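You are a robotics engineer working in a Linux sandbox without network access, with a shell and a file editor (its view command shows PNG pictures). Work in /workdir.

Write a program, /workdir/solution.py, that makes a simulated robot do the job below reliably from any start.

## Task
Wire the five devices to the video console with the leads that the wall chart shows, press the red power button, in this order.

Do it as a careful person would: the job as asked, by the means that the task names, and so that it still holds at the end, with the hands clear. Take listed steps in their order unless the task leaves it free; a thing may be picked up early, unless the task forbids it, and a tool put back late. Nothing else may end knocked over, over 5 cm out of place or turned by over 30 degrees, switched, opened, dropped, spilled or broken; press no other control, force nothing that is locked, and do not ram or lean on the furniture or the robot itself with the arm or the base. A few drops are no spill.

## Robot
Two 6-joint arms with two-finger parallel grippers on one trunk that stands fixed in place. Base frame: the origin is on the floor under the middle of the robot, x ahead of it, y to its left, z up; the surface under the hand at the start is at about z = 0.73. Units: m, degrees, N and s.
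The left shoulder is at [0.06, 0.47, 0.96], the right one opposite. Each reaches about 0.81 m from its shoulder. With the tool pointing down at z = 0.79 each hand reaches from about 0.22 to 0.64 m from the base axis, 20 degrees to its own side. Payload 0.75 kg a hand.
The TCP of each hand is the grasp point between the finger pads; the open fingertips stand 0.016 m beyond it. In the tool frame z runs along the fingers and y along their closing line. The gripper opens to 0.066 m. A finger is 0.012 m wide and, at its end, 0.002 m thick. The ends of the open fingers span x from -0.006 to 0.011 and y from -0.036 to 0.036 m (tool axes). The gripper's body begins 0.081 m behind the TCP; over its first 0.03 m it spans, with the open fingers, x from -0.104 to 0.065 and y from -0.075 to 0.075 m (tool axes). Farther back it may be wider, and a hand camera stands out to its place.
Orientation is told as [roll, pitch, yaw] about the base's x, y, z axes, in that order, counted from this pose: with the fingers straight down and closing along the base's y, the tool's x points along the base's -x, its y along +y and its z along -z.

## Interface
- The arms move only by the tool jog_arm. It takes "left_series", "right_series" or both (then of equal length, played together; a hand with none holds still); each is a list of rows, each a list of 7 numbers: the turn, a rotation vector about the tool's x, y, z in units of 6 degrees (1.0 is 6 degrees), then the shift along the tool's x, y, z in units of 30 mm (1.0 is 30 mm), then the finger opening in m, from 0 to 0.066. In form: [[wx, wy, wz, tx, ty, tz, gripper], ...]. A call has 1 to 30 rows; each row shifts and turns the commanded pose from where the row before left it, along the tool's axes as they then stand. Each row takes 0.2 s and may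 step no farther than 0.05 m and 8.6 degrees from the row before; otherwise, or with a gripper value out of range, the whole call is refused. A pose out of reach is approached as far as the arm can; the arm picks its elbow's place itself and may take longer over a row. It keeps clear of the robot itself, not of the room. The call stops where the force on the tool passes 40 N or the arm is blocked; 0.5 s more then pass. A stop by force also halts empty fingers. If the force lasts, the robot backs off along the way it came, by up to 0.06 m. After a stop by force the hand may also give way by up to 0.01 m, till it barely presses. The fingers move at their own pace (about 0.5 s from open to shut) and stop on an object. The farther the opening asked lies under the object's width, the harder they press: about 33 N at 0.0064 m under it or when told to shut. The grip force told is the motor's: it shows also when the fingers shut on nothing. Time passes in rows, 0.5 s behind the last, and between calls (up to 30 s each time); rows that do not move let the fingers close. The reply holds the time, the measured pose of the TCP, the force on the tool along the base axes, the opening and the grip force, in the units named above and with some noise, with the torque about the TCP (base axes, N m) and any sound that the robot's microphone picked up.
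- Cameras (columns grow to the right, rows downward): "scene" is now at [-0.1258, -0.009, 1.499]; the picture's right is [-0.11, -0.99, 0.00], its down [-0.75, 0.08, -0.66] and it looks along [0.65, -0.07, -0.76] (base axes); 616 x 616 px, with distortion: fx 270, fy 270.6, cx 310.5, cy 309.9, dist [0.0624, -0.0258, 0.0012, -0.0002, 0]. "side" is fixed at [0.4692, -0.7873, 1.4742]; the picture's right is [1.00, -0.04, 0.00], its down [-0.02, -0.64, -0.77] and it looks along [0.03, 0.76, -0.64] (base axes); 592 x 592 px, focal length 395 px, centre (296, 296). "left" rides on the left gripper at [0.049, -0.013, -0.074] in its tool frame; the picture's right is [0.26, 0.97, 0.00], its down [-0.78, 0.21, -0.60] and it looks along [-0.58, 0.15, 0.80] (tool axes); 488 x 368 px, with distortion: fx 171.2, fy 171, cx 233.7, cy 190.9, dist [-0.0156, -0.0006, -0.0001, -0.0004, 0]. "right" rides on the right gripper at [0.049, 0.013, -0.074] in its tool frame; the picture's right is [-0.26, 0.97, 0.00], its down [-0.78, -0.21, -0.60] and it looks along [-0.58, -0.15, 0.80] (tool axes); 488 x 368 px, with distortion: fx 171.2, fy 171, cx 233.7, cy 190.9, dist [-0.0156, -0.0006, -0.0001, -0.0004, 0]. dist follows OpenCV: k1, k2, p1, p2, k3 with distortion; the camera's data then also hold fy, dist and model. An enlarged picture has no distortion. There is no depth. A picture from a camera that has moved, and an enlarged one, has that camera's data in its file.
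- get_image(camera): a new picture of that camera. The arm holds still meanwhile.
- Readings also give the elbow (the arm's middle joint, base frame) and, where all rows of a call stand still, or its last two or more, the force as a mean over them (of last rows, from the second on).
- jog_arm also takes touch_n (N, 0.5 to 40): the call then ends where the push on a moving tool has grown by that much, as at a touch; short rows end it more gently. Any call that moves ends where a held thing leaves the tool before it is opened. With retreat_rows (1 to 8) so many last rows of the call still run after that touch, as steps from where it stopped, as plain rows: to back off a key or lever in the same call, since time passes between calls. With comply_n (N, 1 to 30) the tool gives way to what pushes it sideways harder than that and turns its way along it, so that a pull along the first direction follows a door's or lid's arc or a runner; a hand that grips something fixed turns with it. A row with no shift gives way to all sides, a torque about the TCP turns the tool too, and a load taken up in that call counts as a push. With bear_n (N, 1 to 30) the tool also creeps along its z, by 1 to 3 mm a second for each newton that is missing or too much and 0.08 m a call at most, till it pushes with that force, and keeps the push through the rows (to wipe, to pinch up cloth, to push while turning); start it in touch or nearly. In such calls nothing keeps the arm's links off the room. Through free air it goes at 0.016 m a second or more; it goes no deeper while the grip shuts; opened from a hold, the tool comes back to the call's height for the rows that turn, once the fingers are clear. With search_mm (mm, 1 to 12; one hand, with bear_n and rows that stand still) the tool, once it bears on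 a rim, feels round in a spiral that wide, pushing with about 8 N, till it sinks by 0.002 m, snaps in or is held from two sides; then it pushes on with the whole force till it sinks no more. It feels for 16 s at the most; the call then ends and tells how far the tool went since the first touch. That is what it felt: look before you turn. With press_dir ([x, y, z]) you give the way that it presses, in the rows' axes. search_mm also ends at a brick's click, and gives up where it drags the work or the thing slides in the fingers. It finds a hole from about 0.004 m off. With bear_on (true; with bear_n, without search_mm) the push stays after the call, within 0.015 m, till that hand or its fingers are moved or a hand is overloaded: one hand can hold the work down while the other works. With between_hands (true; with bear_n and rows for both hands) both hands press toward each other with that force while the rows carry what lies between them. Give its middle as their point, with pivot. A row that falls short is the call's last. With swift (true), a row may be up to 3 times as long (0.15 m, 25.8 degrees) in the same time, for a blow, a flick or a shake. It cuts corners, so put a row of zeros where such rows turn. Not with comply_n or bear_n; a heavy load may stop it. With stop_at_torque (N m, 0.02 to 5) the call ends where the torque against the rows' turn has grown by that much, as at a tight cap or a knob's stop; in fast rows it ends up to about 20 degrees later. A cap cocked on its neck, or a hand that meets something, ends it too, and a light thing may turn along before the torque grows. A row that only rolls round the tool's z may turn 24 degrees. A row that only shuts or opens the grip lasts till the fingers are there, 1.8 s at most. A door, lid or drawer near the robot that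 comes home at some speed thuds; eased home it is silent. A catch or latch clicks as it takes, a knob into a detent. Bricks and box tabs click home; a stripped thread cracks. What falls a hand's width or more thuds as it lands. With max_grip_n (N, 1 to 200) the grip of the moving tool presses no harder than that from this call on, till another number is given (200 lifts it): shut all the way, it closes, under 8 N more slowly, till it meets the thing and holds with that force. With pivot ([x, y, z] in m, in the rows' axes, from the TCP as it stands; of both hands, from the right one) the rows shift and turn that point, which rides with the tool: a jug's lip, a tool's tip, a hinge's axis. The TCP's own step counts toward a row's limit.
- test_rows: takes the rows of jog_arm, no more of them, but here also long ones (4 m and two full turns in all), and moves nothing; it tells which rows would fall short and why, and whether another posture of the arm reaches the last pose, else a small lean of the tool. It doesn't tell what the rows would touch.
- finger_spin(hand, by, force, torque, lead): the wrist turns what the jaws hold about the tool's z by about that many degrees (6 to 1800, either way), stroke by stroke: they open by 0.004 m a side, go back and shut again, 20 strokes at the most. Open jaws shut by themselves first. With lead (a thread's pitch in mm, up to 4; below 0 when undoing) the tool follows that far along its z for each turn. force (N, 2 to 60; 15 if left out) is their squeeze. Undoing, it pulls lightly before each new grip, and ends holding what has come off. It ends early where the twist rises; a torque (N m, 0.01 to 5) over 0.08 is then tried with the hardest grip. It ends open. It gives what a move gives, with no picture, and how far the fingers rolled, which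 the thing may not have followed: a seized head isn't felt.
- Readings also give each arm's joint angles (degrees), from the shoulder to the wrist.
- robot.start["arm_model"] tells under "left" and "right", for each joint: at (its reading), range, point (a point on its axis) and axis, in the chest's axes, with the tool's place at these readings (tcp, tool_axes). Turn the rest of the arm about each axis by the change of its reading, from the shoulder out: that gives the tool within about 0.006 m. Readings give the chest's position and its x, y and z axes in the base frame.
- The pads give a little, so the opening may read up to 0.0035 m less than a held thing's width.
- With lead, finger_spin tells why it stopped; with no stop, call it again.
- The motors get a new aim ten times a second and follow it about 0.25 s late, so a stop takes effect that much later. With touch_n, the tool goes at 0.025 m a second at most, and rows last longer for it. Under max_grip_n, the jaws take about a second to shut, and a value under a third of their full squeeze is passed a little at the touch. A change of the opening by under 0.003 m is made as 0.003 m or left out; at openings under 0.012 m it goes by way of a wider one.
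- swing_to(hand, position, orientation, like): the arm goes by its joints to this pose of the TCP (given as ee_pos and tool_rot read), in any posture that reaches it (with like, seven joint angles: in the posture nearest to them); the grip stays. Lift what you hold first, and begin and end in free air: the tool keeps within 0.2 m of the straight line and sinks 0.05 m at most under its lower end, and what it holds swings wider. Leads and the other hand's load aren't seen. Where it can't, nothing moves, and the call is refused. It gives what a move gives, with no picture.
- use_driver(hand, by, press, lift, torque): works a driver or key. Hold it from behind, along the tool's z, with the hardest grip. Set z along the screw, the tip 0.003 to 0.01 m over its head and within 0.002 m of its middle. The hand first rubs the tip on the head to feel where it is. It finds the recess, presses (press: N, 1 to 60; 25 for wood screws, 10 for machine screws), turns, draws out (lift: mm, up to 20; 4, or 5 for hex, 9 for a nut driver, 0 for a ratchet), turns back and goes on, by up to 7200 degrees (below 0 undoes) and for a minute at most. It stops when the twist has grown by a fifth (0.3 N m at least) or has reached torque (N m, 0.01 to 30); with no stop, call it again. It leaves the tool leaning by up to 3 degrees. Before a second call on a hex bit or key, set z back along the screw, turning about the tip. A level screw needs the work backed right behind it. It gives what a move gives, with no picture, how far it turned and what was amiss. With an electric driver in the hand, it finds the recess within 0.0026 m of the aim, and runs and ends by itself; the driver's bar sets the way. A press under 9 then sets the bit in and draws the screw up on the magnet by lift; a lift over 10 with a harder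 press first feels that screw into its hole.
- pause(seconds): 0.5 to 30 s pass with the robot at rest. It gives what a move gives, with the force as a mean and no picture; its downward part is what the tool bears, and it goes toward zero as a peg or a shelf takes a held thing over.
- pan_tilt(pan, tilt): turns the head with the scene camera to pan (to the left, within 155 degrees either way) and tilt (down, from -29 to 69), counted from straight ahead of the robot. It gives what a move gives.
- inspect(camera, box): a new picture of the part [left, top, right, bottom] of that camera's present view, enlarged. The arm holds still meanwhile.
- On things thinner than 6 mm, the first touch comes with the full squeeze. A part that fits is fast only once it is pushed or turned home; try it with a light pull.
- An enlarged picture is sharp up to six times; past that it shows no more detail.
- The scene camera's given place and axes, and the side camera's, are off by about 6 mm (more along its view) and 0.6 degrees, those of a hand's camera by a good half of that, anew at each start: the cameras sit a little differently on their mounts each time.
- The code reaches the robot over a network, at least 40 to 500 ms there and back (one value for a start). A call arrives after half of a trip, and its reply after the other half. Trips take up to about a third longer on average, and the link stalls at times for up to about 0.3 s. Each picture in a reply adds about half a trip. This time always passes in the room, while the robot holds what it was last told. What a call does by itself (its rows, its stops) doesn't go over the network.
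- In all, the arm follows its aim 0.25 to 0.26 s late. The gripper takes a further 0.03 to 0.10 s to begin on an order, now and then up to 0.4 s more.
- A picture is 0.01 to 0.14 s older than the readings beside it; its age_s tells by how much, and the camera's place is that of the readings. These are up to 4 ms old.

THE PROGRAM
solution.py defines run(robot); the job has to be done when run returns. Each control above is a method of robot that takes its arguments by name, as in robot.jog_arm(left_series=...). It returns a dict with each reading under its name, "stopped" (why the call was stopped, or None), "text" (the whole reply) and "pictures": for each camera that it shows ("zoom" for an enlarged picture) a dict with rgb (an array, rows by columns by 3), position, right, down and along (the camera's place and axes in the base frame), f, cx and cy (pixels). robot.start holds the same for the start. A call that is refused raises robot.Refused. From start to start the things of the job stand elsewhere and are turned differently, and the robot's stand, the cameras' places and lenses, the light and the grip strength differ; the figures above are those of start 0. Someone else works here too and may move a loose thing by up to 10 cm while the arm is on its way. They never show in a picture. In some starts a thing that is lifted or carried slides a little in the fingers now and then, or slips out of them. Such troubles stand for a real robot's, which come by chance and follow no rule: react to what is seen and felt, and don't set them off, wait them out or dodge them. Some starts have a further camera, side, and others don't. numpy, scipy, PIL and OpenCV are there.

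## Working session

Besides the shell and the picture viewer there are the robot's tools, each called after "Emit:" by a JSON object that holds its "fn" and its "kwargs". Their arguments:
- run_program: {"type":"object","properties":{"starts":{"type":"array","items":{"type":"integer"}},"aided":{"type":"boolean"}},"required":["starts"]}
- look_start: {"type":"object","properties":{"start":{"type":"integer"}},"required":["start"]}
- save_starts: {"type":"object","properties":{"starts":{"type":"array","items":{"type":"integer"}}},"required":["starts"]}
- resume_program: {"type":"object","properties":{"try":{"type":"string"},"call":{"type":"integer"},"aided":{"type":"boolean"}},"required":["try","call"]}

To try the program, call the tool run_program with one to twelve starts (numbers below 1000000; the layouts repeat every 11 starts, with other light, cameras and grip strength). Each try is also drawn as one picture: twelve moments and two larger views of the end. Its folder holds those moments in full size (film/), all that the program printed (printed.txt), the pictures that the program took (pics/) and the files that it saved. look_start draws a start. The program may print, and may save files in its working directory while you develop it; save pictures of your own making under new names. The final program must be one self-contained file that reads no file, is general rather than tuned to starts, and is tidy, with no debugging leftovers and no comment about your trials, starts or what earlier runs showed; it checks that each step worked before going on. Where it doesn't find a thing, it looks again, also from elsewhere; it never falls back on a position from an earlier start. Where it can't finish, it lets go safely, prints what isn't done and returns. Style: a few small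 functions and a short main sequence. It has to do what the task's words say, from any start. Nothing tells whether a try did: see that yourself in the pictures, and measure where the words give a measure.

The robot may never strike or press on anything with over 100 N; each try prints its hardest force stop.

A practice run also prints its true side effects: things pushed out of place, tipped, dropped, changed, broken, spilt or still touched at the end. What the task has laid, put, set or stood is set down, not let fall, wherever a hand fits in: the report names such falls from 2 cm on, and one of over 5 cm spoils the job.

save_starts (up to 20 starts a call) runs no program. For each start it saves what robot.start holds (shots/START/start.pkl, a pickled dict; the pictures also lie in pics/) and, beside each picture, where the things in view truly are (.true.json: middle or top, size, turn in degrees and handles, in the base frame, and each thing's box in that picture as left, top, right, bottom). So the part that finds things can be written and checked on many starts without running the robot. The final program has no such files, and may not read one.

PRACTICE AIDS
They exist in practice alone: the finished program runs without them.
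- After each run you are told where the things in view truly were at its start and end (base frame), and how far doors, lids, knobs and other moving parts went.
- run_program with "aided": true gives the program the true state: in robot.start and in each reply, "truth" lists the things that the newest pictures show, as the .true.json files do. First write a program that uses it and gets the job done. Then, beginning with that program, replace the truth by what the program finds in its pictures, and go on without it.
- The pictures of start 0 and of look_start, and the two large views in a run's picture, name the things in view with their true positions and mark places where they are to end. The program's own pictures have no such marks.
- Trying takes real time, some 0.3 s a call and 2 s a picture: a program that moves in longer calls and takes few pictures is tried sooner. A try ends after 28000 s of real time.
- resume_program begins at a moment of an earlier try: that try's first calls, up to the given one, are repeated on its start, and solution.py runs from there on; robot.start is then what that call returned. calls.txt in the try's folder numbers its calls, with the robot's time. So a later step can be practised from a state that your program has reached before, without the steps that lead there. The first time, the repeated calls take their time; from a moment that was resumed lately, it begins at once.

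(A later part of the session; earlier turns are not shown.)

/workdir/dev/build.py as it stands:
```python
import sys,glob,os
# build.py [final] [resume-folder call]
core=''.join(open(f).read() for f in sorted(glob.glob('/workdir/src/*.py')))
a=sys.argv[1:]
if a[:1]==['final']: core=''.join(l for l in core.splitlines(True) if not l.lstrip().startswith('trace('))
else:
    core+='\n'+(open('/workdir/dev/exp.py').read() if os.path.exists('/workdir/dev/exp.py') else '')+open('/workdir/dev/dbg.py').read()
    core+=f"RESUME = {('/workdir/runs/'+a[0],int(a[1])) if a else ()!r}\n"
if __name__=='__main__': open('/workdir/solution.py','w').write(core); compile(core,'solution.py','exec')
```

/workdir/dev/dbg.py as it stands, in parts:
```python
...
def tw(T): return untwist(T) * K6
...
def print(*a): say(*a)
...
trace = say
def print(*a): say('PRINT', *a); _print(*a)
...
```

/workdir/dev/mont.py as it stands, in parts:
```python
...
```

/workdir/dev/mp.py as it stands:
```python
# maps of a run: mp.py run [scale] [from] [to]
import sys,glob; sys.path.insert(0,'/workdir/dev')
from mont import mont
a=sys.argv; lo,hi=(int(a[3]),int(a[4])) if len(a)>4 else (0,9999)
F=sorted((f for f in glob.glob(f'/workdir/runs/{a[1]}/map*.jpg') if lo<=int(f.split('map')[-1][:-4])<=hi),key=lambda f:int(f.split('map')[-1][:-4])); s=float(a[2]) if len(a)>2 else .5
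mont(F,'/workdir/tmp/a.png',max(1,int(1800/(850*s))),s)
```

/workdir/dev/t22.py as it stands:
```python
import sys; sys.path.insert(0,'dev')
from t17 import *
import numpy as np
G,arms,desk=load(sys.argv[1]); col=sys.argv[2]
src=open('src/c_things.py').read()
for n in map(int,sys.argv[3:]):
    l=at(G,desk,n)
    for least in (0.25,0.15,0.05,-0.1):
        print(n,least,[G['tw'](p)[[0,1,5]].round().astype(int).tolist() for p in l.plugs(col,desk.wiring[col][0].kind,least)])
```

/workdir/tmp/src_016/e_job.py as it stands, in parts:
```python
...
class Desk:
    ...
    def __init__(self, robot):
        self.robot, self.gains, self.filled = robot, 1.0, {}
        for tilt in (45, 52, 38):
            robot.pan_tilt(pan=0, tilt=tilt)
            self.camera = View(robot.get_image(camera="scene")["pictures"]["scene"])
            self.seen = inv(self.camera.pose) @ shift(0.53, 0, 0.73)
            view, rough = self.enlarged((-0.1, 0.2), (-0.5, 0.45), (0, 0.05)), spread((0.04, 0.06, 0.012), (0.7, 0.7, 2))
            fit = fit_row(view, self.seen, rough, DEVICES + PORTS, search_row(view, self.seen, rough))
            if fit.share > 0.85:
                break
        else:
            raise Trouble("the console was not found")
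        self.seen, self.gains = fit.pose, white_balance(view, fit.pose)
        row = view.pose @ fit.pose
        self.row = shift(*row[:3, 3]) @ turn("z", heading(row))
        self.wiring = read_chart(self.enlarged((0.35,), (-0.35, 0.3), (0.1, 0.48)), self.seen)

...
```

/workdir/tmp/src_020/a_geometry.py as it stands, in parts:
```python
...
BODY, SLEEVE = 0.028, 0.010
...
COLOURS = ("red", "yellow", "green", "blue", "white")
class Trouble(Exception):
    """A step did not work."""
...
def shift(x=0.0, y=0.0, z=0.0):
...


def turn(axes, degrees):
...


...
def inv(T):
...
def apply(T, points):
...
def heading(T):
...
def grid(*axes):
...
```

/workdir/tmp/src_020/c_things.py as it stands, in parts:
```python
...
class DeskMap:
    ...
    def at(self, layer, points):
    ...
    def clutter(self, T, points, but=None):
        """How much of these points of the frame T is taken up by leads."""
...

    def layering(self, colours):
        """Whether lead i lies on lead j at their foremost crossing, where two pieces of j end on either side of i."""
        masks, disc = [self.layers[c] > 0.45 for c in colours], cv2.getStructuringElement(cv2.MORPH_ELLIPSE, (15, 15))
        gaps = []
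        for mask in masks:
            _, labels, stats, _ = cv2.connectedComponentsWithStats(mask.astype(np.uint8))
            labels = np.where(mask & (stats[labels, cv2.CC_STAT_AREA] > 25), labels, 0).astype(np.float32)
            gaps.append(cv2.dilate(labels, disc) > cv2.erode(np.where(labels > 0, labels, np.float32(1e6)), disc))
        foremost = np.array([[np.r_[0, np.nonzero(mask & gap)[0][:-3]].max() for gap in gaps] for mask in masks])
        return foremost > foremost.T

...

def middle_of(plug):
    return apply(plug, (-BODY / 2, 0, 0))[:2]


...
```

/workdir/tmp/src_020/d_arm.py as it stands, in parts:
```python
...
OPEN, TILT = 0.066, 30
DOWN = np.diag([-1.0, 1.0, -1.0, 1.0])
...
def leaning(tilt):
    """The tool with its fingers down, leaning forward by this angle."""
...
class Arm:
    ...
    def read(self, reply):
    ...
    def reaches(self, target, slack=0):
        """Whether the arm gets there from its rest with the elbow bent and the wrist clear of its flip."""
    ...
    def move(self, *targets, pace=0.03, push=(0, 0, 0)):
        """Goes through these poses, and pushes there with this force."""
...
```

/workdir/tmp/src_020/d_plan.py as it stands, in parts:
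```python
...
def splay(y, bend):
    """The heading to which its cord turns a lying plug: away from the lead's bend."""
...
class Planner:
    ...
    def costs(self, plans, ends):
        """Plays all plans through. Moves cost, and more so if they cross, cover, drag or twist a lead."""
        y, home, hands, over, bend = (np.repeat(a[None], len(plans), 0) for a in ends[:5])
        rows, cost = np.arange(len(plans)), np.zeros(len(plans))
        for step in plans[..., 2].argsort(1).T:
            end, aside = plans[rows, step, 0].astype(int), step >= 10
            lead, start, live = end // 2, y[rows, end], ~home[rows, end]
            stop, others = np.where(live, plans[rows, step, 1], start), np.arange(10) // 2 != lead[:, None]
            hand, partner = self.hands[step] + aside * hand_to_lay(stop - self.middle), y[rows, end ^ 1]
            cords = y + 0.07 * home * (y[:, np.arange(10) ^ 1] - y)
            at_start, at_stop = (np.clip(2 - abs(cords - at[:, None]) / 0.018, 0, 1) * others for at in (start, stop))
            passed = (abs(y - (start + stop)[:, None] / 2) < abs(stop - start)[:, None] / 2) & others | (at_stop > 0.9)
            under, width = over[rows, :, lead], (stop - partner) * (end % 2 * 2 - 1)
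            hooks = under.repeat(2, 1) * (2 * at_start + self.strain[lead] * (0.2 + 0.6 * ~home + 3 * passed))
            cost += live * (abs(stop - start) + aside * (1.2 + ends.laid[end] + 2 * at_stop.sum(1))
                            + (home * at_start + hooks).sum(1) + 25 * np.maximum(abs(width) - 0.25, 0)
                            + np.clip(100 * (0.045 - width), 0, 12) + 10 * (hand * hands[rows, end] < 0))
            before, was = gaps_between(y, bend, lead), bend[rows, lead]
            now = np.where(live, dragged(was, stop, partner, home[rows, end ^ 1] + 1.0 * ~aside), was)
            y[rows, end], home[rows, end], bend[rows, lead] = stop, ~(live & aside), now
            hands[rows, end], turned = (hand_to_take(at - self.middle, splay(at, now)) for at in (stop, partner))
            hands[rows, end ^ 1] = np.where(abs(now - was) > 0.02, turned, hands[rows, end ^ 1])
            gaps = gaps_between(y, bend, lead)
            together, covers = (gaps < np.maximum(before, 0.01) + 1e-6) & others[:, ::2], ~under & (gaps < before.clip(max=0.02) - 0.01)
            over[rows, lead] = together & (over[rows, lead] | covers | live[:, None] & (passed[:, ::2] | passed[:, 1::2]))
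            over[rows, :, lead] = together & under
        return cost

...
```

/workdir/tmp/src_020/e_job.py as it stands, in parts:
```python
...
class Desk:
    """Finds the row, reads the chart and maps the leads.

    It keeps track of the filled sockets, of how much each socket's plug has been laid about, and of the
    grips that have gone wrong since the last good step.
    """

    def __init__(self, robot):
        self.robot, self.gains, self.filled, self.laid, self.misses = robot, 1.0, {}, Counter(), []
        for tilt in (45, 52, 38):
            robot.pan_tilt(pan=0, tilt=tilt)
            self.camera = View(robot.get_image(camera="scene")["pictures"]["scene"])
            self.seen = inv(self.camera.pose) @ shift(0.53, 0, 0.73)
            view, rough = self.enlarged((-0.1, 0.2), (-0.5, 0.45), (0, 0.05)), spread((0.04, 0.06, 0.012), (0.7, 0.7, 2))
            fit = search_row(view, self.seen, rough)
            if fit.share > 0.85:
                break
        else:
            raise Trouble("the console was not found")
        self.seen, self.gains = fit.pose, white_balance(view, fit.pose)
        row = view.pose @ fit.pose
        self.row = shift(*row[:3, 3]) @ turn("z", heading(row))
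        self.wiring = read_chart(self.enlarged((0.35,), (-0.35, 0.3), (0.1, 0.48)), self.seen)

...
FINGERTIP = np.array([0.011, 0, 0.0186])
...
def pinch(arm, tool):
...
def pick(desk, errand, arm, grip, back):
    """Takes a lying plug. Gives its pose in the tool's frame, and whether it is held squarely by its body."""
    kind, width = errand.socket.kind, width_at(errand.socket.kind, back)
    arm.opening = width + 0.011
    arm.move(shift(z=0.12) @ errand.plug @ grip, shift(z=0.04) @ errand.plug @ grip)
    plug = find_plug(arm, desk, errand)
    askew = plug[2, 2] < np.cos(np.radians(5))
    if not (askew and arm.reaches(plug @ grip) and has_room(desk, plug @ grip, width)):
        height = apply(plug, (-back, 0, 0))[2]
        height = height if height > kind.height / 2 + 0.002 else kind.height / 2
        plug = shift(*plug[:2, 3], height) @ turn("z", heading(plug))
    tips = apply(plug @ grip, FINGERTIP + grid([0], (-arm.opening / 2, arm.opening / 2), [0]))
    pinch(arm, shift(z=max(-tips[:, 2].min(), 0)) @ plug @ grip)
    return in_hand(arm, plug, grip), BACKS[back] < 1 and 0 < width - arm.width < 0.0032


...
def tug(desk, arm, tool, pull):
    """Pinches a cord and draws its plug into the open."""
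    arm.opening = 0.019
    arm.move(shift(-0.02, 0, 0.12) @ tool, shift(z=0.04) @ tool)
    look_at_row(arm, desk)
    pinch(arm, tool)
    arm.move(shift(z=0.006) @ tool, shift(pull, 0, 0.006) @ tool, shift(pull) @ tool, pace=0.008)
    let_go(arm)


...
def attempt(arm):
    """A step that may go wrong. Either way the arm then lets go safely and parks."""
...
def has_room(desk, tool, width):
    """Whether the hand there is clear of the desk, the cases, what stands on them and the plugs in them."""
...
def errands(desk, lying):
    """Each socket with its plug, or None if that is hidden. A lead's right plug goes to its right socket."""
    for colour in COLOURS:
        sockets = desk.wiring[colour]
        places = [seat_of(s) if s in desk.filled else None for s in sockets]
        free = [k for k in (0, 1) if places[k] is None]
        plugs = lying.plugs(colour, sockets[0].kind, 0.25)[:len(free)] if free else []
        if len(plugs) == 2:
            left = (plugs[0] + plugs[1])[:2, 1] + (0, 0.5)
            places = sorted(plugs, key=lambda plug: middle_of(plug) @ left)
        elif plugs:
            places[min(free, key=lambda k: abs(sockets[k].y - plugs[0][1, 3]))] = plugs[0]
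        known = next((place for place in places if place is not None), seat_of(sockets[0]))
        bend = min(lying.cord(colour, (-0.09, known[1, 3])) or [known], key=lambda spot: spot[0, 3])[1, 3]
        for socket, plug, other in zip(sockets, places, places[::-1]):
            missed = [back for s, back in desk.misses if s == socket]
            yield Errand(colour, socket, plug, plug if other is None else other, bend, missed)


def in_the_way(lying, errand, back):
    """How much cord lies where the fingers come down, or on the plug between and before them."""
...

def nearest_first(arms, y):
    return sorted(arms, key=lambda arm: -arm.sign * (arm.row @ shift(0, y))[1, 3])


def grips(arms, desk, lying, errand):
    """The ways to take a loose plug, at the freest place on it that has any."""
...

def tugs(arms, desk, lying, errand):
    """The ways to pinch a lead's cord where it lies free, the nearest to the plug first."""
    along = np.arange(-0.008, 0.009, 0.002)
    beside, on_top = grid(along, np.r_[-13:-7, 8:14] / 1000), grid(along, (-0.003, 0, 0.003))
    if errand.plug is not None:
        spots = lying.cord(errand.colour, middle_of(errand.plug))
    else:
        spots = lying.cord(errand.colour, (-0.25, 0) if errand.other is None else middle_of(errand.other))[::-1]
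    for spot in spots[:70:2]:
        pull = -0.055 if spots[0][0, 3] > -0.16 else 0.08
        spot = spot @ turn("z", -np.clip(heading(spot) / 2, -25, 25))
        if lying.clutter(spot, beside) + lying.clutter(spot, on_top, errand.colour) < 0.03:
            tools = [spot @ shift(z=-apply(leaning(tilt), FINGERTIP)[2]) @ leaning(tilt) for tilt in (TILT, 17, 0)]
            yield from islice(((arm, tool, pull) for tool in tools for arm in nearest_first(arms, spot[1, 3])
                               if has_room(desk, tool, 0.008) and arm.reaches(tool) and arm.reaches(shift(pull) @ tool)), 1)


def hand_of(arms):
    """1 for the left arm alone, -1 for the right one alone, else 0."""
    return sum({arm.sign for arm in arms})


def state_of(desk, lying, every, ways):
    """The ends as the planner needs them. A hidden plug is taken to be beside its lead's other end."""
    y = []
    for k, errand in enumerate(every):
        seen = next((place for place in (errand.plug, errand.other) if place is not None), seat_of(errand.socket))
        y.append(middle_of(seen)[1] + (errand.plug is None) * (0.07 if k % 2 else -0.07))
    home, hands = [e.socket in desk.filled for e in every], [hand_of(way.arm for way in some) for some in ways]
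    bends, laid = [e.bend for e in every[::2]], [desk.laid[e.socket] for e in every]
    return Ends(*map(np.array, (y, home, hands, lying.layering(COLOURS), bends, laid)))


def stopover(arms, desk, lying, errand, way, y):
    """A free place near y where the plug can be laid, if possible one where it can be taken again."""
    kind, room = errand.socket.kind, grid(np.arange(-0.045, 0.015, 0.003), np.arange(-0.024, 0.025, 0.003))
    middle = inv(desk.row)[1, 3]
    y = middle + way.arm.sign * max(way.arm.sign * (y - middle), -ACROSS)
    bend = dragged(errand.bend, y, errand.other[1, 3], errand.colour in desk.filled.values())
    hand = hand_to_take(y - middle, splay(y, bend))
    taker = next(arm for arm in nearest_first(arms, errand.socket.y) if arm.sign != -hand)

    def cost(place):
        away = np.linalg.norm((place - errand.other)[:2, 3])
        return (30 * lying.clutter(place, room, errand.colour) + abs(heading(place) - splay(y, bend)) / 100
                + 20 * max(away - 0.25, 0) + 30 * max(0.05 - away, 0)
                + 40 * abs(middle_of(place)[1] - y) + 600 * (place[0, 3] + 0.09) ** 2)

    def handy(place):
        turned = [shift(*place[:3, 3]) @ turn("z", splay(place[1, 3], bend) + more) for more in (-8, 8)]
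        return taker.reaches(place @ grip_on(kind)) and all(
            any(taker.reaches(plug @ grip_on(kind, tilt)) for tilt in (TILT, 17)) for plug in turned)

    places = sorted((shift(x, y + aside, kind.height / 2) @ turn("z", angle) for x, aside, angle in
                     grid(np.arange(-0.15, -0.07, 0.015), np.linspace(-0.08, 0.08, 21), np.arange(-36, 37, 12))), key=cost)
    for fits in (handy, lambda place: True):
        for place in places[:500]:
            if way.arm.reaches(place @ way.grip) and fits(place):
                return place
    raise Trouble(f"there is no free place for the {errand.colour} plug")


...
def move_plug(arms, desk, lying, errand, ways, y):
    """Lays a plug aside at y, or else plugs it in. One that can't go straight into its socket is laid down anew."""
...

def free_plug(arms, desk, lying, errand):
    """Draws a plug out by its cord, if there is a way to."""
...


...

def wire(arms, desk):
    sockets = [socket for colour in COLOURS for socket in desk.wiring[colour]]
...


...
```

```bash
cd /workdir && sed -n '/^\[129\] =====/,/^\[162\]/p;/^\[437\]/,/^\[514\]/p' runs/020_start27/log.txt | grep -v seated | cut -c1-190
```

```text
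[129] ===== green console MIC left [-75.38 133.53  52.00] 0.016 -30.0 0.0 True
[131]   locate l True [-89 125  52] moved [ 1.24  2.01 -1.93] [-0.25  0.52  0.16] share 0.98
[132]   plug [ 0.87  0.68 -1.83 -0.00 -5.69  1.70] 1.0 w 22.6
[137]   shut 10.6 z 21.3 [-1.30  1.90  0.80] [ 52  53  75 -43  72 126]
[141]   locate l True [-62 -41  43] moved [-0.85  0.39  1.24] [-0.08  0.07 -0.04] share 0.88
[142]   plug [-0.01  0.69  0.90  0.00  4.40  0.90] 0.76 w 10.6
[145] near [-3.90  0.12 -1.87  0.18  0.43 -0.21]
[146] push 1 [ 3.84  1.74 -1.71  0.01  0.54  0.21] [-4.70  4.90  0.70]
[147] push 5 [ 6.27 -1.20 -0.12 -0.11  0.36 -0.29] [-3.90  3.10 -0.10]
[148] push 10 [10.86 -1.46  0.06 -0.29  0.20 -0.23] [-6.40  0.30 -1.90]
[149] push 15 [11.69 -2.32  0.02 -0.13  0.26 -0.45] [-12.10   1.20  -0.10]
[150] push 20 [12.91 -2.97 -0.15 -0.20  0.34 -0.24] [-17.60   2.90   1.40]
[151] push 24 [13.11 -3.60 -0.30 -0.29  0.42 -0.51] [-19.00  -2.20  -4.10]
[152]    STOP stopped in row 6 (left hand): the arm was blocked; the commanded pose is now the measured one
[152] push 24 [13.34 -0.58 -0.06 -0.12  0.60 -0.28] [-1.00  4.50 -2.20]
[154]    STOP stopped in row 9 (left hand): the held thing left the tool; the commanded pose is now the measured one
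[154] PRINT A step went wrong: the left arm was stopped in row 9 (left hand): the held thing left the tool; the commanded pose is now the measured one.
[160] park [ 1.28  1.20  1.22  0.15  0.40  0.09]
[437] depths r0.1 r0.2 y0.1 y-0.2 g1.3 g-4.3 b1.4 b1.3 w-0.3 w-0.3
[437] sure? console MIC
[440]   locate l True [-38 -36  69] moved [-0.78 -0.06 -0.63] [-0.02 -0.14  0.10] share 0.91
[441]   plug [-4.48 -1.76 -1.48  0.00 -2.43  0.15] 0.95 w 20.8
[441] depth -4.3744 0.9485
[448]   shut 10.7 z 41.9 [ 0.50  0.20  0.30] [ 54  66  42 -35  62  68]
[449] push 1 [ 9.91 -1.50  0.03 -0.15 -0.35  0.15] [-5.30  3.00  3.10]
[450] push 5 [ 9.96 -1.87 -0.33 -0.07 -0.18 -0.11] [-7.60  2.40  4.60]
[451] push 10 [10.01 -2.43 -0.72 -0.33 -0.18 -0.06] [-9.90 -2.00  3.60]
[452] push 15 [ 9.87 -2.98 -1.28 -0.42 -0.18 -0.18] [-13.60  -1.40   5.40]
[453] push 20 [10.46 -3.65 -1.14 -0.34 -0.22 -0.26] [-16.70  -3.20  -1.50]
[459]   locate l True [-32 -42  82] moved [-0.04 -0.10  0.26] [ 0.02 -0.10  0.05] share 0.88
[460]   plug [-4.55 -2.00 -1.86 -0.00 -3.86  0.59] 1.0 w 45.6
[460] depth -4.5397 1.0
[467]   shut 10.7 z 39.8 [-3.40  3.80  0.90] [ 54  66  41 -34  62  67]
[468] push 1 [ 9.59 -1.52 -0.05 -0.13 -0.02  0.14] [-8.00  4.00  4.60]
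[469] push 5 [ 9.67 -1.65 -0.25 -0.13  0.06 -0.06] [-6.80  0.60  1.60]
[470] push 10 [10.22 -2.28 -0.07 -0.32 -0.06 -0.13] [-9.10 -1.60  1.00]
[471] push 15 [10.98 -2.67  0.00 -0.32 -0.17 -0.25] [-12.50  -1.10   1.30]
[472] push 20 [11.82 -3.88 -0.13 -0.41 -0.19 -0.41] [-18.10   1.30   0.20]
[473] push 24 [12.05 -4.34 -0.17 -0.50 -0.20 -0.46] [-17.70  -2.90  -2.20]
[474]    STOP stopped in row 5 (left hand): the arm was blocked; the commanded pose is now the measured one
[474] push 24 [12.18 -0.62 -0.06 -0.40  0.02  0.01] [-2.90  4.80  0.00]
[480]   locate l True [-30 -51 103] moved [-0.45 -0.10 -0.14] [ 0.01  0.04  0.05] share 0.92
[481]   plug [-2.26 -2.06 -1.67  0.01 -2.42  1.00] 0.99 w 45.6
[481] depth -2.264 0.9856
[481] PRINT A step went wrong: the plug in the console MIC socket is not fully home.
[484] park [ 7.50  1.80  4.79 -0.20  1.30  0.00]
[486] depths r0.1 r0.3 y0.1 y-0.2 g1.3 g-1.7 b1.2 b1.1 w-0.3 w-0.3
[486] sure? console MIC
[489]   locate l True [-37 -35  70] moved [ 0.03  0.00  0.06] [-0.00 -0.02  0.02] share 0.88
[490]   plug [-2.86 -2.38 -0.72 -0.01 -1.54  1.12] 0.95 w 20.6
[490] depth -2.8517 0.9531
[497]   shut 10.7 z 40.2 [-3.20  4.70  0.70] [ 54  67  40 -34  63  66]
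[498] push 1 [10.91 -1.05 -0.30  0.30  0.23 -0.17] [-4.20  1.40  1.10]
[499] push 5 [10.82 -1.42 -0.39  0.20  0.12 -0.30] [-6.00 -2.00  0.50]
[500] push 10 [10.80 -2.07 -0.42  0.03  0.12 -0.38] [-8.50 -3.20 -0.20]
[501] push 15 [10.91 -2.52 -0.38 -0.15  0.02 -0.45] [-11.20  -3.20  -1.20]
[502]    HEARD heard: snap
[502] push 20 [15.90 -2.95  0.55 -0.69 -0.50 -0.63] [-13.30  -1.10  -5.30]
[508]   locate l True [-33 -42  80] moved [ 0.26 -0.05  0.27] [ 0.01 -0.06  0.02] share 0.85
[509]   plug [ 0.65 -2.12 -0.40  0.00  0.00  0.48] 0.93 w 45.6
[509] depth 0.6565 0.9333
[512] park [ 2.53 -0.10  3.39 -0.30  0.70  0.18]
```

```bash
cd /workdir && python3 - <<'E'
p='src/c_things.py'; s=open(p).read()
a=s.index("    def layering(self"); b=s.index("def middle_of")
s=s[:a]+'''    def crossings(self, lower, upper):
        """Places where one lead lies on another, so that two pieces of the lower one end on either side of it."""
        mask, disc = self.layers[lower] > 0.45, cv2.getStructuringElement(cv2.MORPH_ELLIPSE, (15, 15))
        _, labels, stats, _ = cv2.connectedComponentsWithStats(mask.astype(np.uint8))
        labels = np.where(mask & (stats[labels, cv2.CC_STAT_AREA] > 25), labels, 0).astype(np.float32)
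        gaps = cv2.dilate(labels, disc) > cv2.erode(np.where(labels > 0, labels, np.float32(1e6)), disc)
        return self.low + np.argwhere(gaps & (self.layers[upper] > 0.45))[:-3] / 1000

    def layering(self):
        """Whether lead i lies on lead j at their foremost crossing."""
        foremost = np.array([[self.crossings(j, i)[:, 0].max(initial=-1) for j in COLOURS] for i in COLOURS])
        return foremost > foremost.T

    def plugs(self, colour, kind):
        """The poses of the plugs of this colour, the clearest first. Each is then left out, lest it mask the next."""
        layer, half, near = self.layers[colour].copy(), kind.width / 2, np.linspace(-1, 1, 9)
        along = np.linspace(-0.012, 0.012, 7)
        patches = [grid(along, [half - 0.0012, half - 0.002]), grid(along, [0.0012 - half, 0.002 - half]),
                   grid(np.linspace(-0.017, -0.032, 14), [0]), grid(along, [-half - 0.003, half + 0.003]),
                   grid(along / 3, [-0.0065, 0.0065]) - (0.023, 0), grid(along / 3, [-0.003, 0.003]) + (0.023, 0)]

        def scores(places):
            spin, middle = np.exp(1j * np.radians(places[:, 2:])), places[:, :1] + 1j * places[:, 1:2]
            spots = [middle + spin * (points @ [1, 1j]) for points in patches]
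            means = (self.at(layer, np.dstack([s.real, s.imag])).mean(1) for s in spots)
            left, right, cord, beside, behind, ahead = means
            return 0.7 * np.minimum(left, right) + 0.3 * cord - 0.6 * beside - 0.3 * behind - 0.2 * ahead

        def best_near(place):
            for metres, angles in ((0.008, np.arange(-180, 180, 8)), (0.002, near * 6)):
                places = place + grid(near * metres, near * metres, angles)
                place = places[scores(places).argmax()]
            return scores(place[None])[0] * (place[0] < -0.012), *place

        while True:
            blobs = cv2.GaussianBlur(layer, (0, 0), 4) - 0.6 * cv2.GaussianBlur(layer, (0, 0), 20)
            peaks = np.argwhere((blobs == cv2.dilate(blobs, np.ones((13, 13)))) & (blobs > 0.42))
            peaks = peaks[np.argsort(-blobs[tuple(peaks.T)])][:40]
            score, x, y, angle = max([best_near(np.r_[self.low + peak / 1000, 0]) for peak in peaks] + [(0,) * 4])
            if score < 0.25:
                return
            plug = shift(x, y, kind.height / 2) @ turn("z", angle) @ shift(BODY / 2)
            yield plug
            corners = apply(plug, grid((0.001, -BODY - SLEEVE), (-half - 0.001, half + 0.001), [0]))[:, :2]
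            cv2.fillConvexPoly(layer, cv2.convexHull(((corners - self.low) * 1000).round().astype(int)[:, ::-1]), 0)

    def cord(self, colour, start):
        """Poses on the cord of this colour, in their order from the given place and with x along it toward there."""
        points = np.r_[[start], self.low + np.argwhere(self.layers[colour][::3, ::3] > 0.5) * 0.003]
        hops, spots = cdist(points, points) * 1000, []
        way = dijkstra(hops ** 3 * (hops < 70), indices=0)
        for k in np.argsort(way)[:np.isfinite(way).sum()]:
            near = hops[k] < 10
            if 5 < near.sum() < 18:
                offsets = points[near] - points[near].mean(0)
                along = np.linalg.svd(offsets)[2][0]
                dx, dy = along * np.sign(-way[near] @ offsets @ along)
                spots.append(shift(*points[near].mean(0)) @ turn("z", np.degrees(np.arctan2(dy, dx))))
        return spots


'''+s[b:]
open(p,'w').write(s)
p='src/e_job.py'; s=open(p).read()
s=s.replace("lying.layering(COLOURS)","lying.layering()")
s=s.replace("plugs = lying.plugs(colour, sockets[0].kind, 0.25)[:len(free)] if free else []","plugs = list(islice(lying.plugs(colour, sockets[0].kind), len(free)))")
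s=s.replace('''def nearest_first(arms, y):''','''def hooks(lying, errand, back, y):
    """Where the cord just behind a grip passes under leads that the plug would cross on its way to y."""
    start = apply(errand.plug, (-back, 0, 0))[:2]
    path = np.linspace(start, (-0.085, y), 300)
    crossed = [c for c in COLOURS if c != errand.colour and lying.at(lying.layers[c], path).max() > 0.5]
    return [place for colour in crossed for place in lying.crossings(errand.colour, colour)
            if np.linalg.norm(place - start) < 0.12 and (place - start) @ errand.plug[:2, 0] < 0]


def nearest_first(arms, y):''')
open(p,'w').write(s)
E
cat > dev/t23.py <<'E'
# for each errand of runs: detection vs log, hooks trigger
import sys,re,glob,pickle,os; sys.path.insert(0,'dev')
from t17 import *
import numpy as np
for run in sys.argv[1:]:
    G,arms,desk=load(run); L=open(f'runs/{run}/log.txt').read().split('\n'); out=[]
    for i,l in enumerate(L):
        m=re.match(r'\[(\d+)\] ===== (\w+) (.*) (left|right) \[(.*)\] (\S+) \S+ (\S+) (\w+)',l)
        if not m: continue
        n=int(m[1]); p=np.array([float(x) for x in re.findall(r'-?\d+\.\d+',m[5])]); back=float(m[6])
        j=next((k for k in range(i+1,len(L)) if ' seated ' in L[k]),len(L)); seg='\n'.join(L[i:j]); so=re.search(r'stopover \[(.*)\]',seg)
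        lying=at(G,desk,n); ev=list(G['errands'](desk,lying)); e=next(e for e in ev if e.socket.name==m[3])
        y=float(re.findall(r'-?\d+\.\d+',so[1])[1])/1e3 if so else e.socket.y
        hid=[x.colour[0] for x in ev if x.plug is None]
        if e.plug is None: out.append(f'{n}{m[2][0]}:gone'); continue
        d=np.abs(G['tw'](e.plug)[[0,1,5]]-p).max(); h=G['hooks'](lying,e,back,y); way=float(m[7])
        if d>2 or len(h) or way>.15 or hid or 'pop' in seg: out.append(f"{n}{m[2][0]}"+(f' d{d:.0f}' if d>2 else '')+(f' hook{len(h)}' if len(h) else '')+(f' way{way}' if way>.15 else '')+(f' hid{hid}' if hid else '')+(' POP' if 'pop' in seg else ''))
    print(run,'; '.join(out),flush=True)
E
cat >> dev/t17.py <<'E'
_load=load
def load(folder):
    import pickle,os
    return _load(folder)
E
sed -i 's/l.plugs(col,desk.wiring\[col\]\[0\].kind,least)/l.plugs(col,desk.wiring[col][0].kind)/; s/for least in (0.25,0.15,0.05,-0.1)/for least in (0,)/' dev/t22.py; python3 dev/t22.py 020_start45 yellow 48 168
(OMP_NUM_THREADS=1 timeout 500 python3 dev/t23.py 020_start45 020_start13 020_start25 020_start27 019_start37 019_start11 > tmp/o0.txt 2>&1 &  OMP_NUM_THREADS=1 timeout 500 python3 dev/t23.py 020_start28 020_start19 020_start31 020_start32 019_start18 016_start26 > tmp/o1.txt 2>&1; wait); cat tmp/o0.txt tmp/o1.txt | cut -c1-700
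```

```text
48 0 [[-88, -5, 22], [-103, -23, 40], [-122, -40, 39], [-122, -18, 22]]
168 0 [[-87, -5, 22], [-103, -23, 40], [-119, -37, 40], [-122, -18, 22]]
020_start45 424g hook19 POP; 559y hook50; 619y hook43 way0.41; 667y way0.18; 717y way0.48 POP; 784y hook40
020_start13 229g hook8; 349y hook69; 475y hook24
020_start25 
020_start27 
019_start37 375y hook74; 485y way0.48
019_start11 
020_start28 444b hook96
020_start19 396w hook156
020_start31 
020_start32 399b hook26
019_start18 416w way0.23
016_start26 682y hook84; 701y hook104; 759y hook18; 778y way0.26
```

```bash
cd /workdir && python3 dev/mp.py 020_start13 0.7 128 505
```

```text
(no output)
```

View /workdir/tmp/a.png

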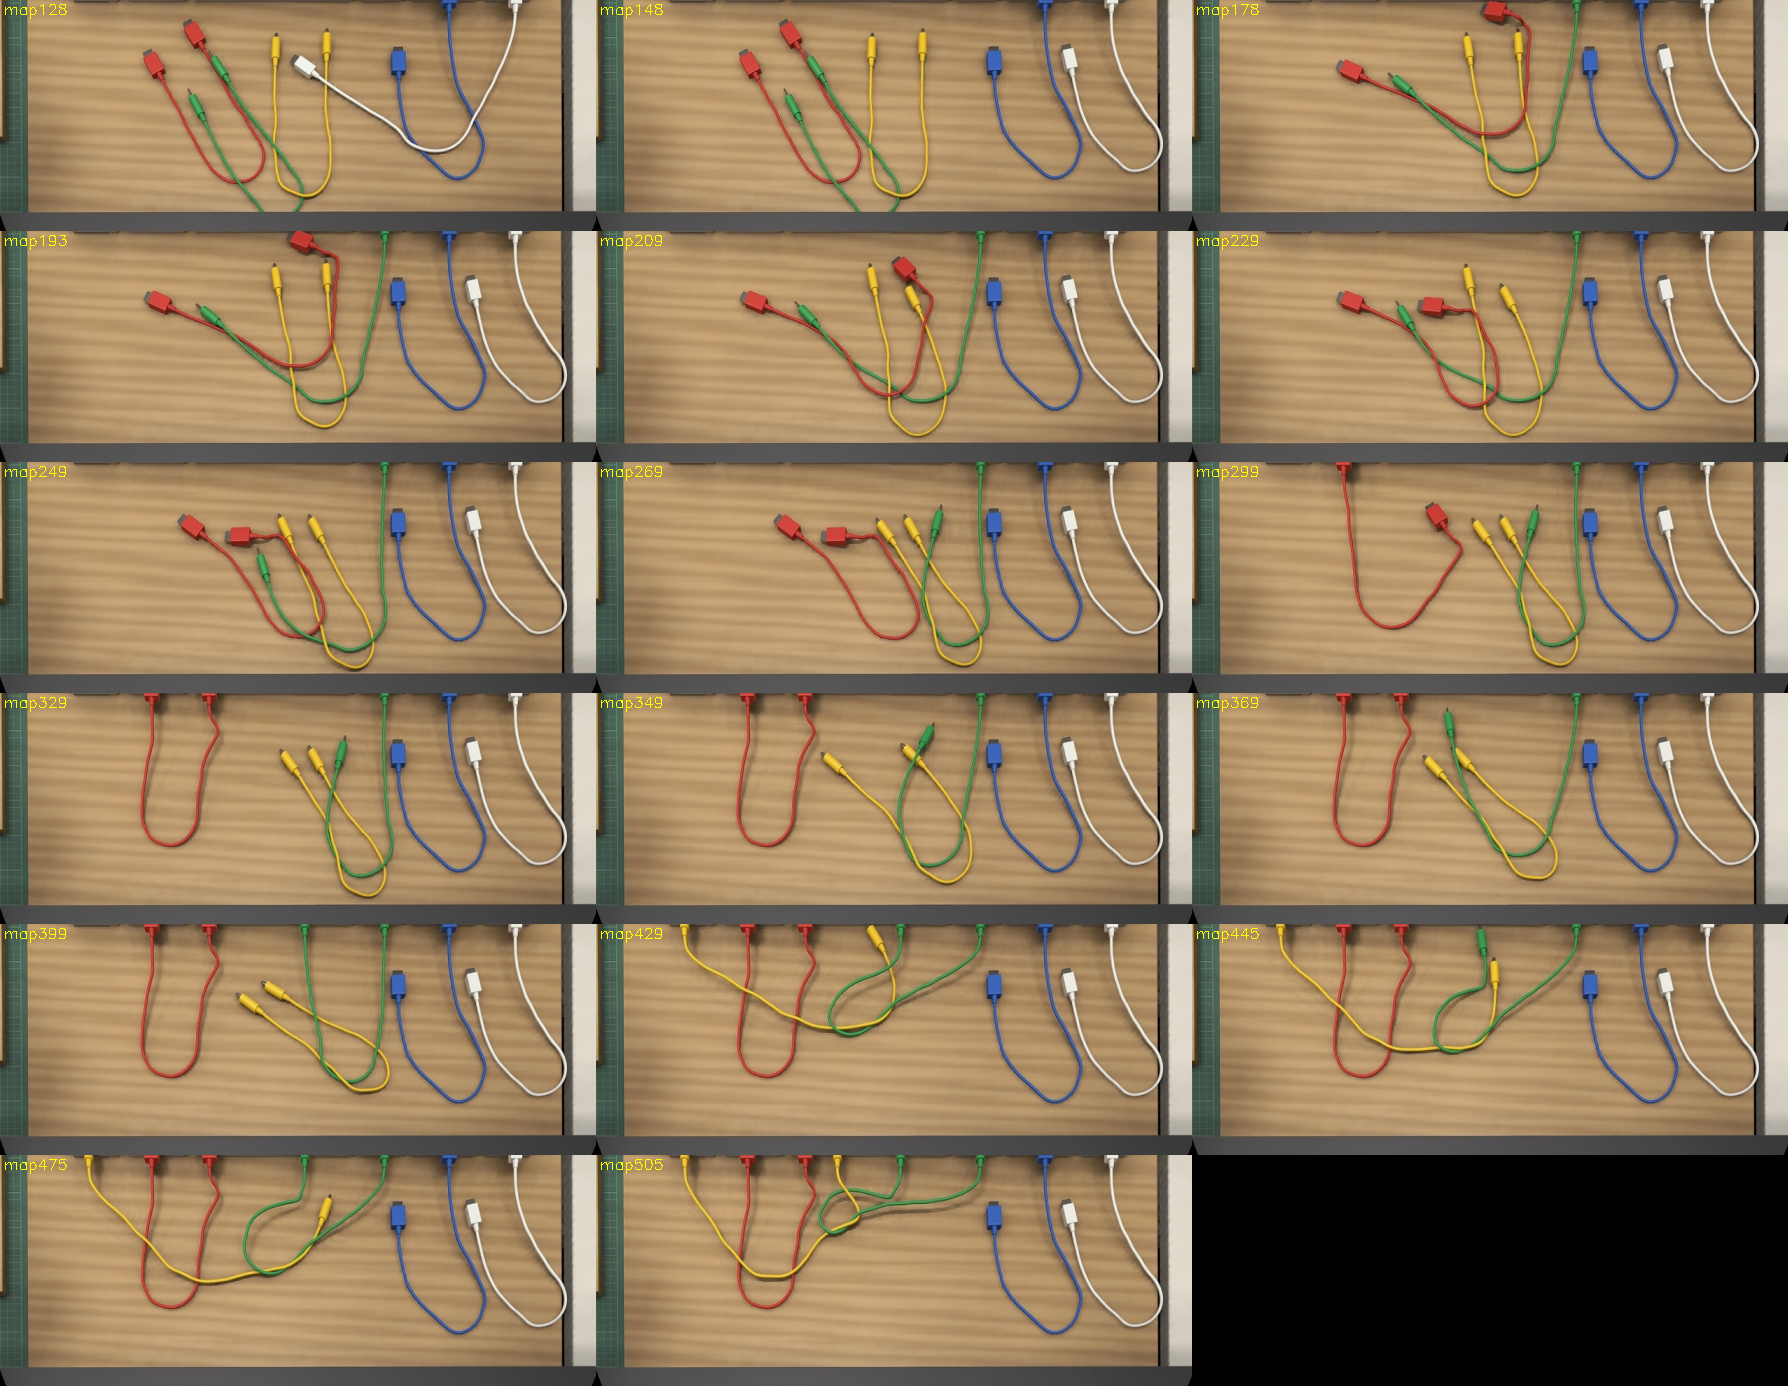

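```bash
cd /workdir && python3 - <<'E'
p='src/e_job.py'; s=open(p).read()
def rep(a,b):
    global s
    assert s.count(a)==1,(s.count(a),a); s=s.replace(a,b)
# raised plugs
rep('''    askew = plug[2, 2] < np.cos(np.radians(5))
    if not (askew and arm.reaches(plug @ grip) and has_room(desk, plug @ grip, width)):
        height = apply(plug, (-back, 0, 0))[2]
        height = height if height > kind.height / 2 + 0.002 else kind.height / 2
        plug = shift(*plug[:2, 3], height) @ turn("z", heading(plug))
    tips = apply(plug @ grip, FINGERTIP + grid([0], (-arm.opening / 2, arm.opening / 2), [0]))
    pinch(arm, shift(z=max(-tips[:, 2].min(), 0)) @ plug @ grip)
''','''    askew, height = plug[2, 2] < np.cos(np.radians(5)), apply(plug, (-back, 0, 0))[2]
    raised = height > kind.height / 2 + 0.002
    if not (askew and arm.reaches(plug @ grip) and has_room(desk, plug @ grip, width)):
        plug = shift(*plug[:2, 3], height if raised else kind.height / 2) @ turn("z", heading(plug))
    tips = apply(plug @ grip, FINGERTIP + grid([0], (-arm.opening / 2, arm.opening / 2), [0]))
    floor = 0.0055 if raised and back < BODY else 0
    pinch(arm, shift(z=max(floor - tips[:, 2].min(), 0)) @ plug @ grip)
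''')
rep('''"""Takes a lying plug. Gives its pose in the tool's frame, and whether it is held squarely by its body."""''',
'''"""Takes a lying plug, but not a cord under it. Gives its pose in the tool's frame, and whether it is held well."""''')
# tug
rep('''    arm.move(shift(z=0.006) @ tool, shift(pull, 0, 0.006) @ tool, shift(pull) @ tool, pace=0.008)''',
    '''    arm.move(shift(z=0.012) @ tool, shift(*pull, 0.012) @ tool, shift(*pull) @ tool, pace=0.008)''')
a=s.index("def hooks("); b=s.index("def nearest_first")
s=s[:a]+'''def hooks(desk, lying, errand, back, y):
    """Where the cord just behind a grip is under a lead that belongs elsewhere and lies across the way to y."""
    start, (right, left) = apply(errand.plug, (-back, 0, 0))[:2], desk.wiring[errand.colour]
    path = np.linspace(start, (-0.085, y), 300)
    crossed = [colour for colour, (a, b) in desk.wiring.items()
               if (a.y > left.y or b.y < right.y) and lying.at(lying.layers[colour], path).max() > 0.5]
    return [place for colour in crossed for place in lying.crossings(errand.colour, colour)
            if np.linalg.norm(place - start) < 0.12 and (place - start) @ errand.plug[:2, 0] < 0]


'''+s[b:]
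a=s.index("def tugs("); b=s.index("def hand_of(")
s=s[:a]+'''def tugs(arms, desk, lying, errand, hooked):
    """The ways to pinch a lead's cord where it lies free, as near to the plug as may be but beyond these hooks."""
    along = np.arange(-0.016, 0.017, 0.002)
    beside, on_top = grid(along[4:-4], np.r_[-13:-7, 8:14] / 1000), grid(along, np.linspace(-0.01, 0.01, 7))
    if errand.plug is not None:
        spots = lying.cord(errand.colour, middle_of(errand.plug))
    else:
        spots = lying.cord(errand.colour, (-0.25, 0) if errand.other is None else middle_of(errand.other))[::-1]
    first = cdist([spot[:2, 3] for spot in spots], hooked).argmin(0).max() if hooked and spots else 0
    for spot in spots[first:first + 90:2]:
        pull = -0.1 * spot[:2, 0] if hooked else np.array([-0.055 if spots[0][0, 3] > -0.16 else 0.08, 0])
        angle = (heading(spot) + 90) % 180 - 90
        spot = shift(*spot[:3, 3]) @ turn("z", angle - np.clip(angle / 2, -25, 25))
        free = lying.clutter(spot, beside) + lying.clutter(spot, on_top, errand.colour) < 0.03
        if free and spot[0, 3] + min(pull[0], 0) > -0.245:
            tools = [spot @ shift(z=-apply(leaning(tilt), FINGERTIP)[2]) @ leaning(tilt) for tilt in (TILT, 17, 0)]
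            yield from islice(((arm, tool, pull) for tool in tools for arm in nearest_first(arms, spot[1, 3])
                               if all(has_room(desk, T, 0.008) and arm.reaches(T) for T in (tool, shift(*pull) @ tool))), 1)


'''+s[b:]
a=s.index("def free_plug("); b=s.index("def wire(")
s=s[:a]+'''def free_plug(arms, desk, lying, errand, hooked=()):
    """Draws a plug out by its cord, if there is a way to."""
    for arm, tool, pull in islice(tugs(arms, desk, lying, errand, hooked), 3 * len(errand.missed), None):
        trace('tug', errand.colour, errand.socket.name, arm.side, tw(tool @ DOWN), pull, len(hooked))
        desk.misses.append((errand.socket, None))
        desk.tugged[errand.socket] += 1
        with attempt(arm):
            tug(desk, arm, tool, pull)
            desk.misses.clear()
        return True
    return False


def take_a_step(arms, desk, lying, planner):
    """Frees a plug that can't be taken, or else carries out the plan's first move, unless that would catch a lead."""
    every = list(errands(desk, lying))
    ways = [grips(arms, desk, lying, errand) for errand in every]
    for errand, some in zip(every, ways):
        stuck = errand.socket not in desk.filled and (not some or len(errand.missed) > 2)
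        if stuck and desk.tugged[errand.socket] < 10 and free_plug(arms, desk, lying, errand):
            return
    moves = list(planner.moves(state_of(desk, lying, every, ways)))
    trace('plan', ' '.join('RYGBW'[e // 2] + 'rl'[e % 2] + ('' if y is None else f'({y * 100:.0f})') for e, y in moves), '|', ' '.join(COLOURS[i][0] + '>' + COLOURS[j][0] for i, j in np.argwhere(lying.layering())))
    for errand, some, y in ((every[end], ways[end], y) for end, y in moves):
        if some and len(errand.missed) < 6:
            hooked = hooks(desk, lying, errand, some[0].back, errand.socket.y if y is None else y)
            risky = hooked or in_the_way(lying, errand, some[0].back) > 0.2
            if not (risky and desk.tugged[errand.socket] < 3 and free_plug(arms, desk, lying, errand, hooked)):
                move_plug(arms, desk, lying, errand, some, y)
            return
    raise Trouble("no loose plug could be taken")


'''+s[b:]
rep('''    It keeps track of the filled sockets, of how much each socket's plug has been laid about, and of the
    grips that have gone wrong since the last good step.''','''    It keeps track of the filled sockets, of how much each socket's plug has been laid about or tugged, and of
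    the grips that have gone wrong since the last good step.''')
rep('''        self.robot, self.gains, self.filled, self.laid, self.misses = robot, 1.0, {}, Counter(), []
''','''        self.robot, self.gains, self.filled = robot, 1.0, {}
        self.laid, self.tugged, self.misses = Counter(), Counter(), []
''')
# partner clearance
rep('''        away = np.linalg.norm((place - errand.other)[:2, 3])
        return (30 * lying.clutter(place, room, errand.colour) + abs(heading(place) - splay(y, bend)) / 100
                + 20 * max(away - 0.25, 0) + 30 * max(0.05 - away, 0)
''','''        away = cdist(apply(place, axis[3:]), apply(errand.other, axis)).min()
        return (30 * lying.clutter(place, room, errand.colour) + abs(heading(place) - splay(y, bend)) / 100
                + 20 * max(away - 0.23, 0) + 200 * max(0.032 - away, 0)
''')
rep('''    middle = inv(desk.row)[1, 3]
    y = middle +''','''    middle, axis = inv(desk.row)[1, 3], grid(np.arange(-0.07, 0.011, 0.01), [0], [0])
    y = middle +''')
open(p,'w').write(s)
p='src/d_plan.py'; s=open(p).read()
rep("np.clip(100 * (0.045 - width), 0, 12)","np.clip(200 * (0.042 - width), 0, 12)")
open(p,'w').write(s)
p='dev/t23.py'; s=open(p).read()
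s=s.replace("G['hooks'](lying,e,back,y)","G['hooks'](desk,lying,e,back,y)").replace("+(' POP' if 'pop' in seg else ''))","+(' POP' if 'pop' in seg else '')+(' '+str([(a.side[0],G['tw'](t@G['DOWN'])[[0,1,5]].round().tolist(),(q*1e3).round().tolist()) for a,t,q in G['islice'](G['tugs'](arms,desk,lying,e,h),1)]) if h or way>.2 else ''))")
open(p,'w').write(s)
E
(OMP_NUM_THREADS=1 timeout 500 python3 dev/t23.py 020_start45 019_start37  > tmp/o0.txt 2>&1 &  OMP_NUM_THREADS=1 timeout 500 python3 dev/t23.py 020_start13  019_start18 016_start26 > tmp/o1.txt 2>&1; wait); cat tmp/o0.txt tmp/o1.txt | cut -c1-900; grep -n "swing_to" runs/020_start45/calls.txt | sed -n 18,26p | cut -c1-80
```

```text
020_start45 424g hook19 POP [('l', [-176.0, 57.0, 31.0], [-54.0, -84.0])]; 619y way0.41 [('l', [-189.0, 8.0, 18.0], [-55.0, 0.0])]; 667y way0.18; 717y way0.48 POP [('r', [-66.0, -36.0, 0.0], [-55.0, 0.0])]; 784y hook40 [('l', [-172.0, 93.0, -38.0], [-44.0, 90.0])]
019_start37 485y way0.48 [('l', [-92.0, 7.0, -13.0], [-55.0, 0.0])]
020_start13 229g hook8 [('r', [-204.0, 8.0, 42.0], [-38.0, -92.0])]; 349y hook69 [('r', [-173.0, -25.0, 20.0], [76.0, 65.0])]; 475y hook24 [('l', [-172.0, 42.0, -46.0], [-32.0, 95.0])]
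019_start18 416w way0.23 []
016_start26 759y hook18 []; 778y way0.26 []
283:283 658.0 s swing_to
303:303 722.2 s swing_to
333:333 799.8 s swing_to
363:363 879.6 s swing_to
392:392 952.9 s swing_to
422:422 1022.4 s swing_to
442:442 1068.2 s swing_to
472:472 1137.6 s swing_to
502:502 1204.2 s swing_to
```

```bash
cd /workdir && python3 dev/build.py 020_start45 26 && tail -1 solution.py
```

```text
RESUME = ('/workdir/runs/020_start45', 26)
```

Emit:
{"fn": "resume_program", "kwargs": {"try": "020_start45", "call": 422}}

```text
start 45: the program ran to its end; ended at 1388 s after 175 calls; force stops 0; side effects: none; picture: runs/021_start45/film.png
truly, at the start (base frame, m): yellow lead middle [0.323, -0.09, 0.732]; yellow plug middle [0.422, -0.006, 0.736], turned -66.0 degrees; yellow plug middle [0.452, -0.071, 0.736], turned -66.0 degrees; red lead middle [0.301, 0.128, 0.734]; red plug middle [0.385, 0.228, 0.736], turned -56.0 degrees; red plug middle [0.425, 0.167, 0.736], turned -56.0 degrees; green lead middle [0.335, 0.144, 0.733]; green plug middle [0.466, 0.112, 0.736], turned -120.0 degrees; green plug middle [0.426, 0.05, 0.736], turned -115.0 degrees; blue lead middle [0.311, -0.323, 0.732]; blue plug middle [0.435, -0.29, 0.735], turned -83.0 degrees; blue plug middle [0.436, -0.362, 0.735], turned -95.0 degrees; white lead middle [0.317, -0.229, 0.732]; white plug middle [0.421, -0.152, 0.735], turned -68.0 degrees; white plug middle [0.447, -0.22, 0.735], turned -70.0 degrees; red power button middle [0.591, -0.063, 0.789], slid to -0.0 (shut 0.0, open 0.003)
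truly, at the end (base frame, m): yellow lead middle [0.395, 0.157, 0.745]; yellow plug middle [0.511, 0.262, 0.758], turned -89.0 degrees; yellow plug middle [0.511, 0.051, 0.758], turned -90.0 degrees; red lead middle [0.386, 0.131, 0.742]; red plug middle [0.51, 0.174, 0.758], turned -87.0 degrees; red plug middle [0.51, 0.095, 0.758], turned -90.0 degrees; green lead middle [0.393, -0.072, 0.742]; green plug middle [0.513, -0.037, 0.758], turned -90.0 degrees; green plug middle [0.513, -0.148, 0.758], turned -90.0 degrees; blue lead middle [0.399, -0.115, 0.745]; blue plug middle [0.51, 0.007, 0.758], turned -90.0 degrees; blue plug middle [0.511, -0.237, 0.758], turned -90.0 degrees; white lead middle [0.401, -0.205, 0.741]; white plug middle [0.511, -0.081, 0.758], turned -90.0 degrees; white plug middle [0.511, -0.33, 0.758], turned -90.0 degrees; red power button middle [0.591, -0.063, 0.789], slid to -0.0 (shut 0.0, open 0.003)
truly, parts that move: red power button slides from 0 (shut) to 3 (open) mm: -0 at the start, -0 to 3 on the way, -0 at the end
The five devices are wired and the console is on.
```

```bash
cd /workdir; python3 dev/sm.py 021 | cut -c1-200; python3 dev/mp.py 021_start45 0.7
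```

```text
## 021_start45
28 !tug green console MIC left [-189.82   -3.73   21.61  -13.70  -27.86  -51.13] [ 0.02 -0.10] 20 w2.2
44 !tug green console MIC right [-191.67   19.67   21.61   11.98  -28.37   44.71] [-0.03 -0.09] 49 w2.2
 60 gc r (-156,57,62) b16 t30 s99 w10.5 s76 |20N:11 SNAP|24N:16
 91 yd l (-79,3,22) b16 t30 s99 w10.5 s76 |20N:7 SNAP|24N:11
122 yc l (-61,-6,-38) b16 t30 s100 w10.5 s75 |15N:6 SNAP|20N:11
152 bc r (-99,-178,25) b16 t30 s100 w18.9 s90 |15N:5 SNAP|20N:10
182 !depths r-0.6 r-0.6 y-0.1 y-0.1 g1.2 g1.3 b1.3 b1.2 w-0.7 w-0.3
183 button w0.0 0N:1.9 CLICK 4N:2.4 lamp 100 !The five devices are wired and the console is on.
   errands 4 snaps 4 pressed
```

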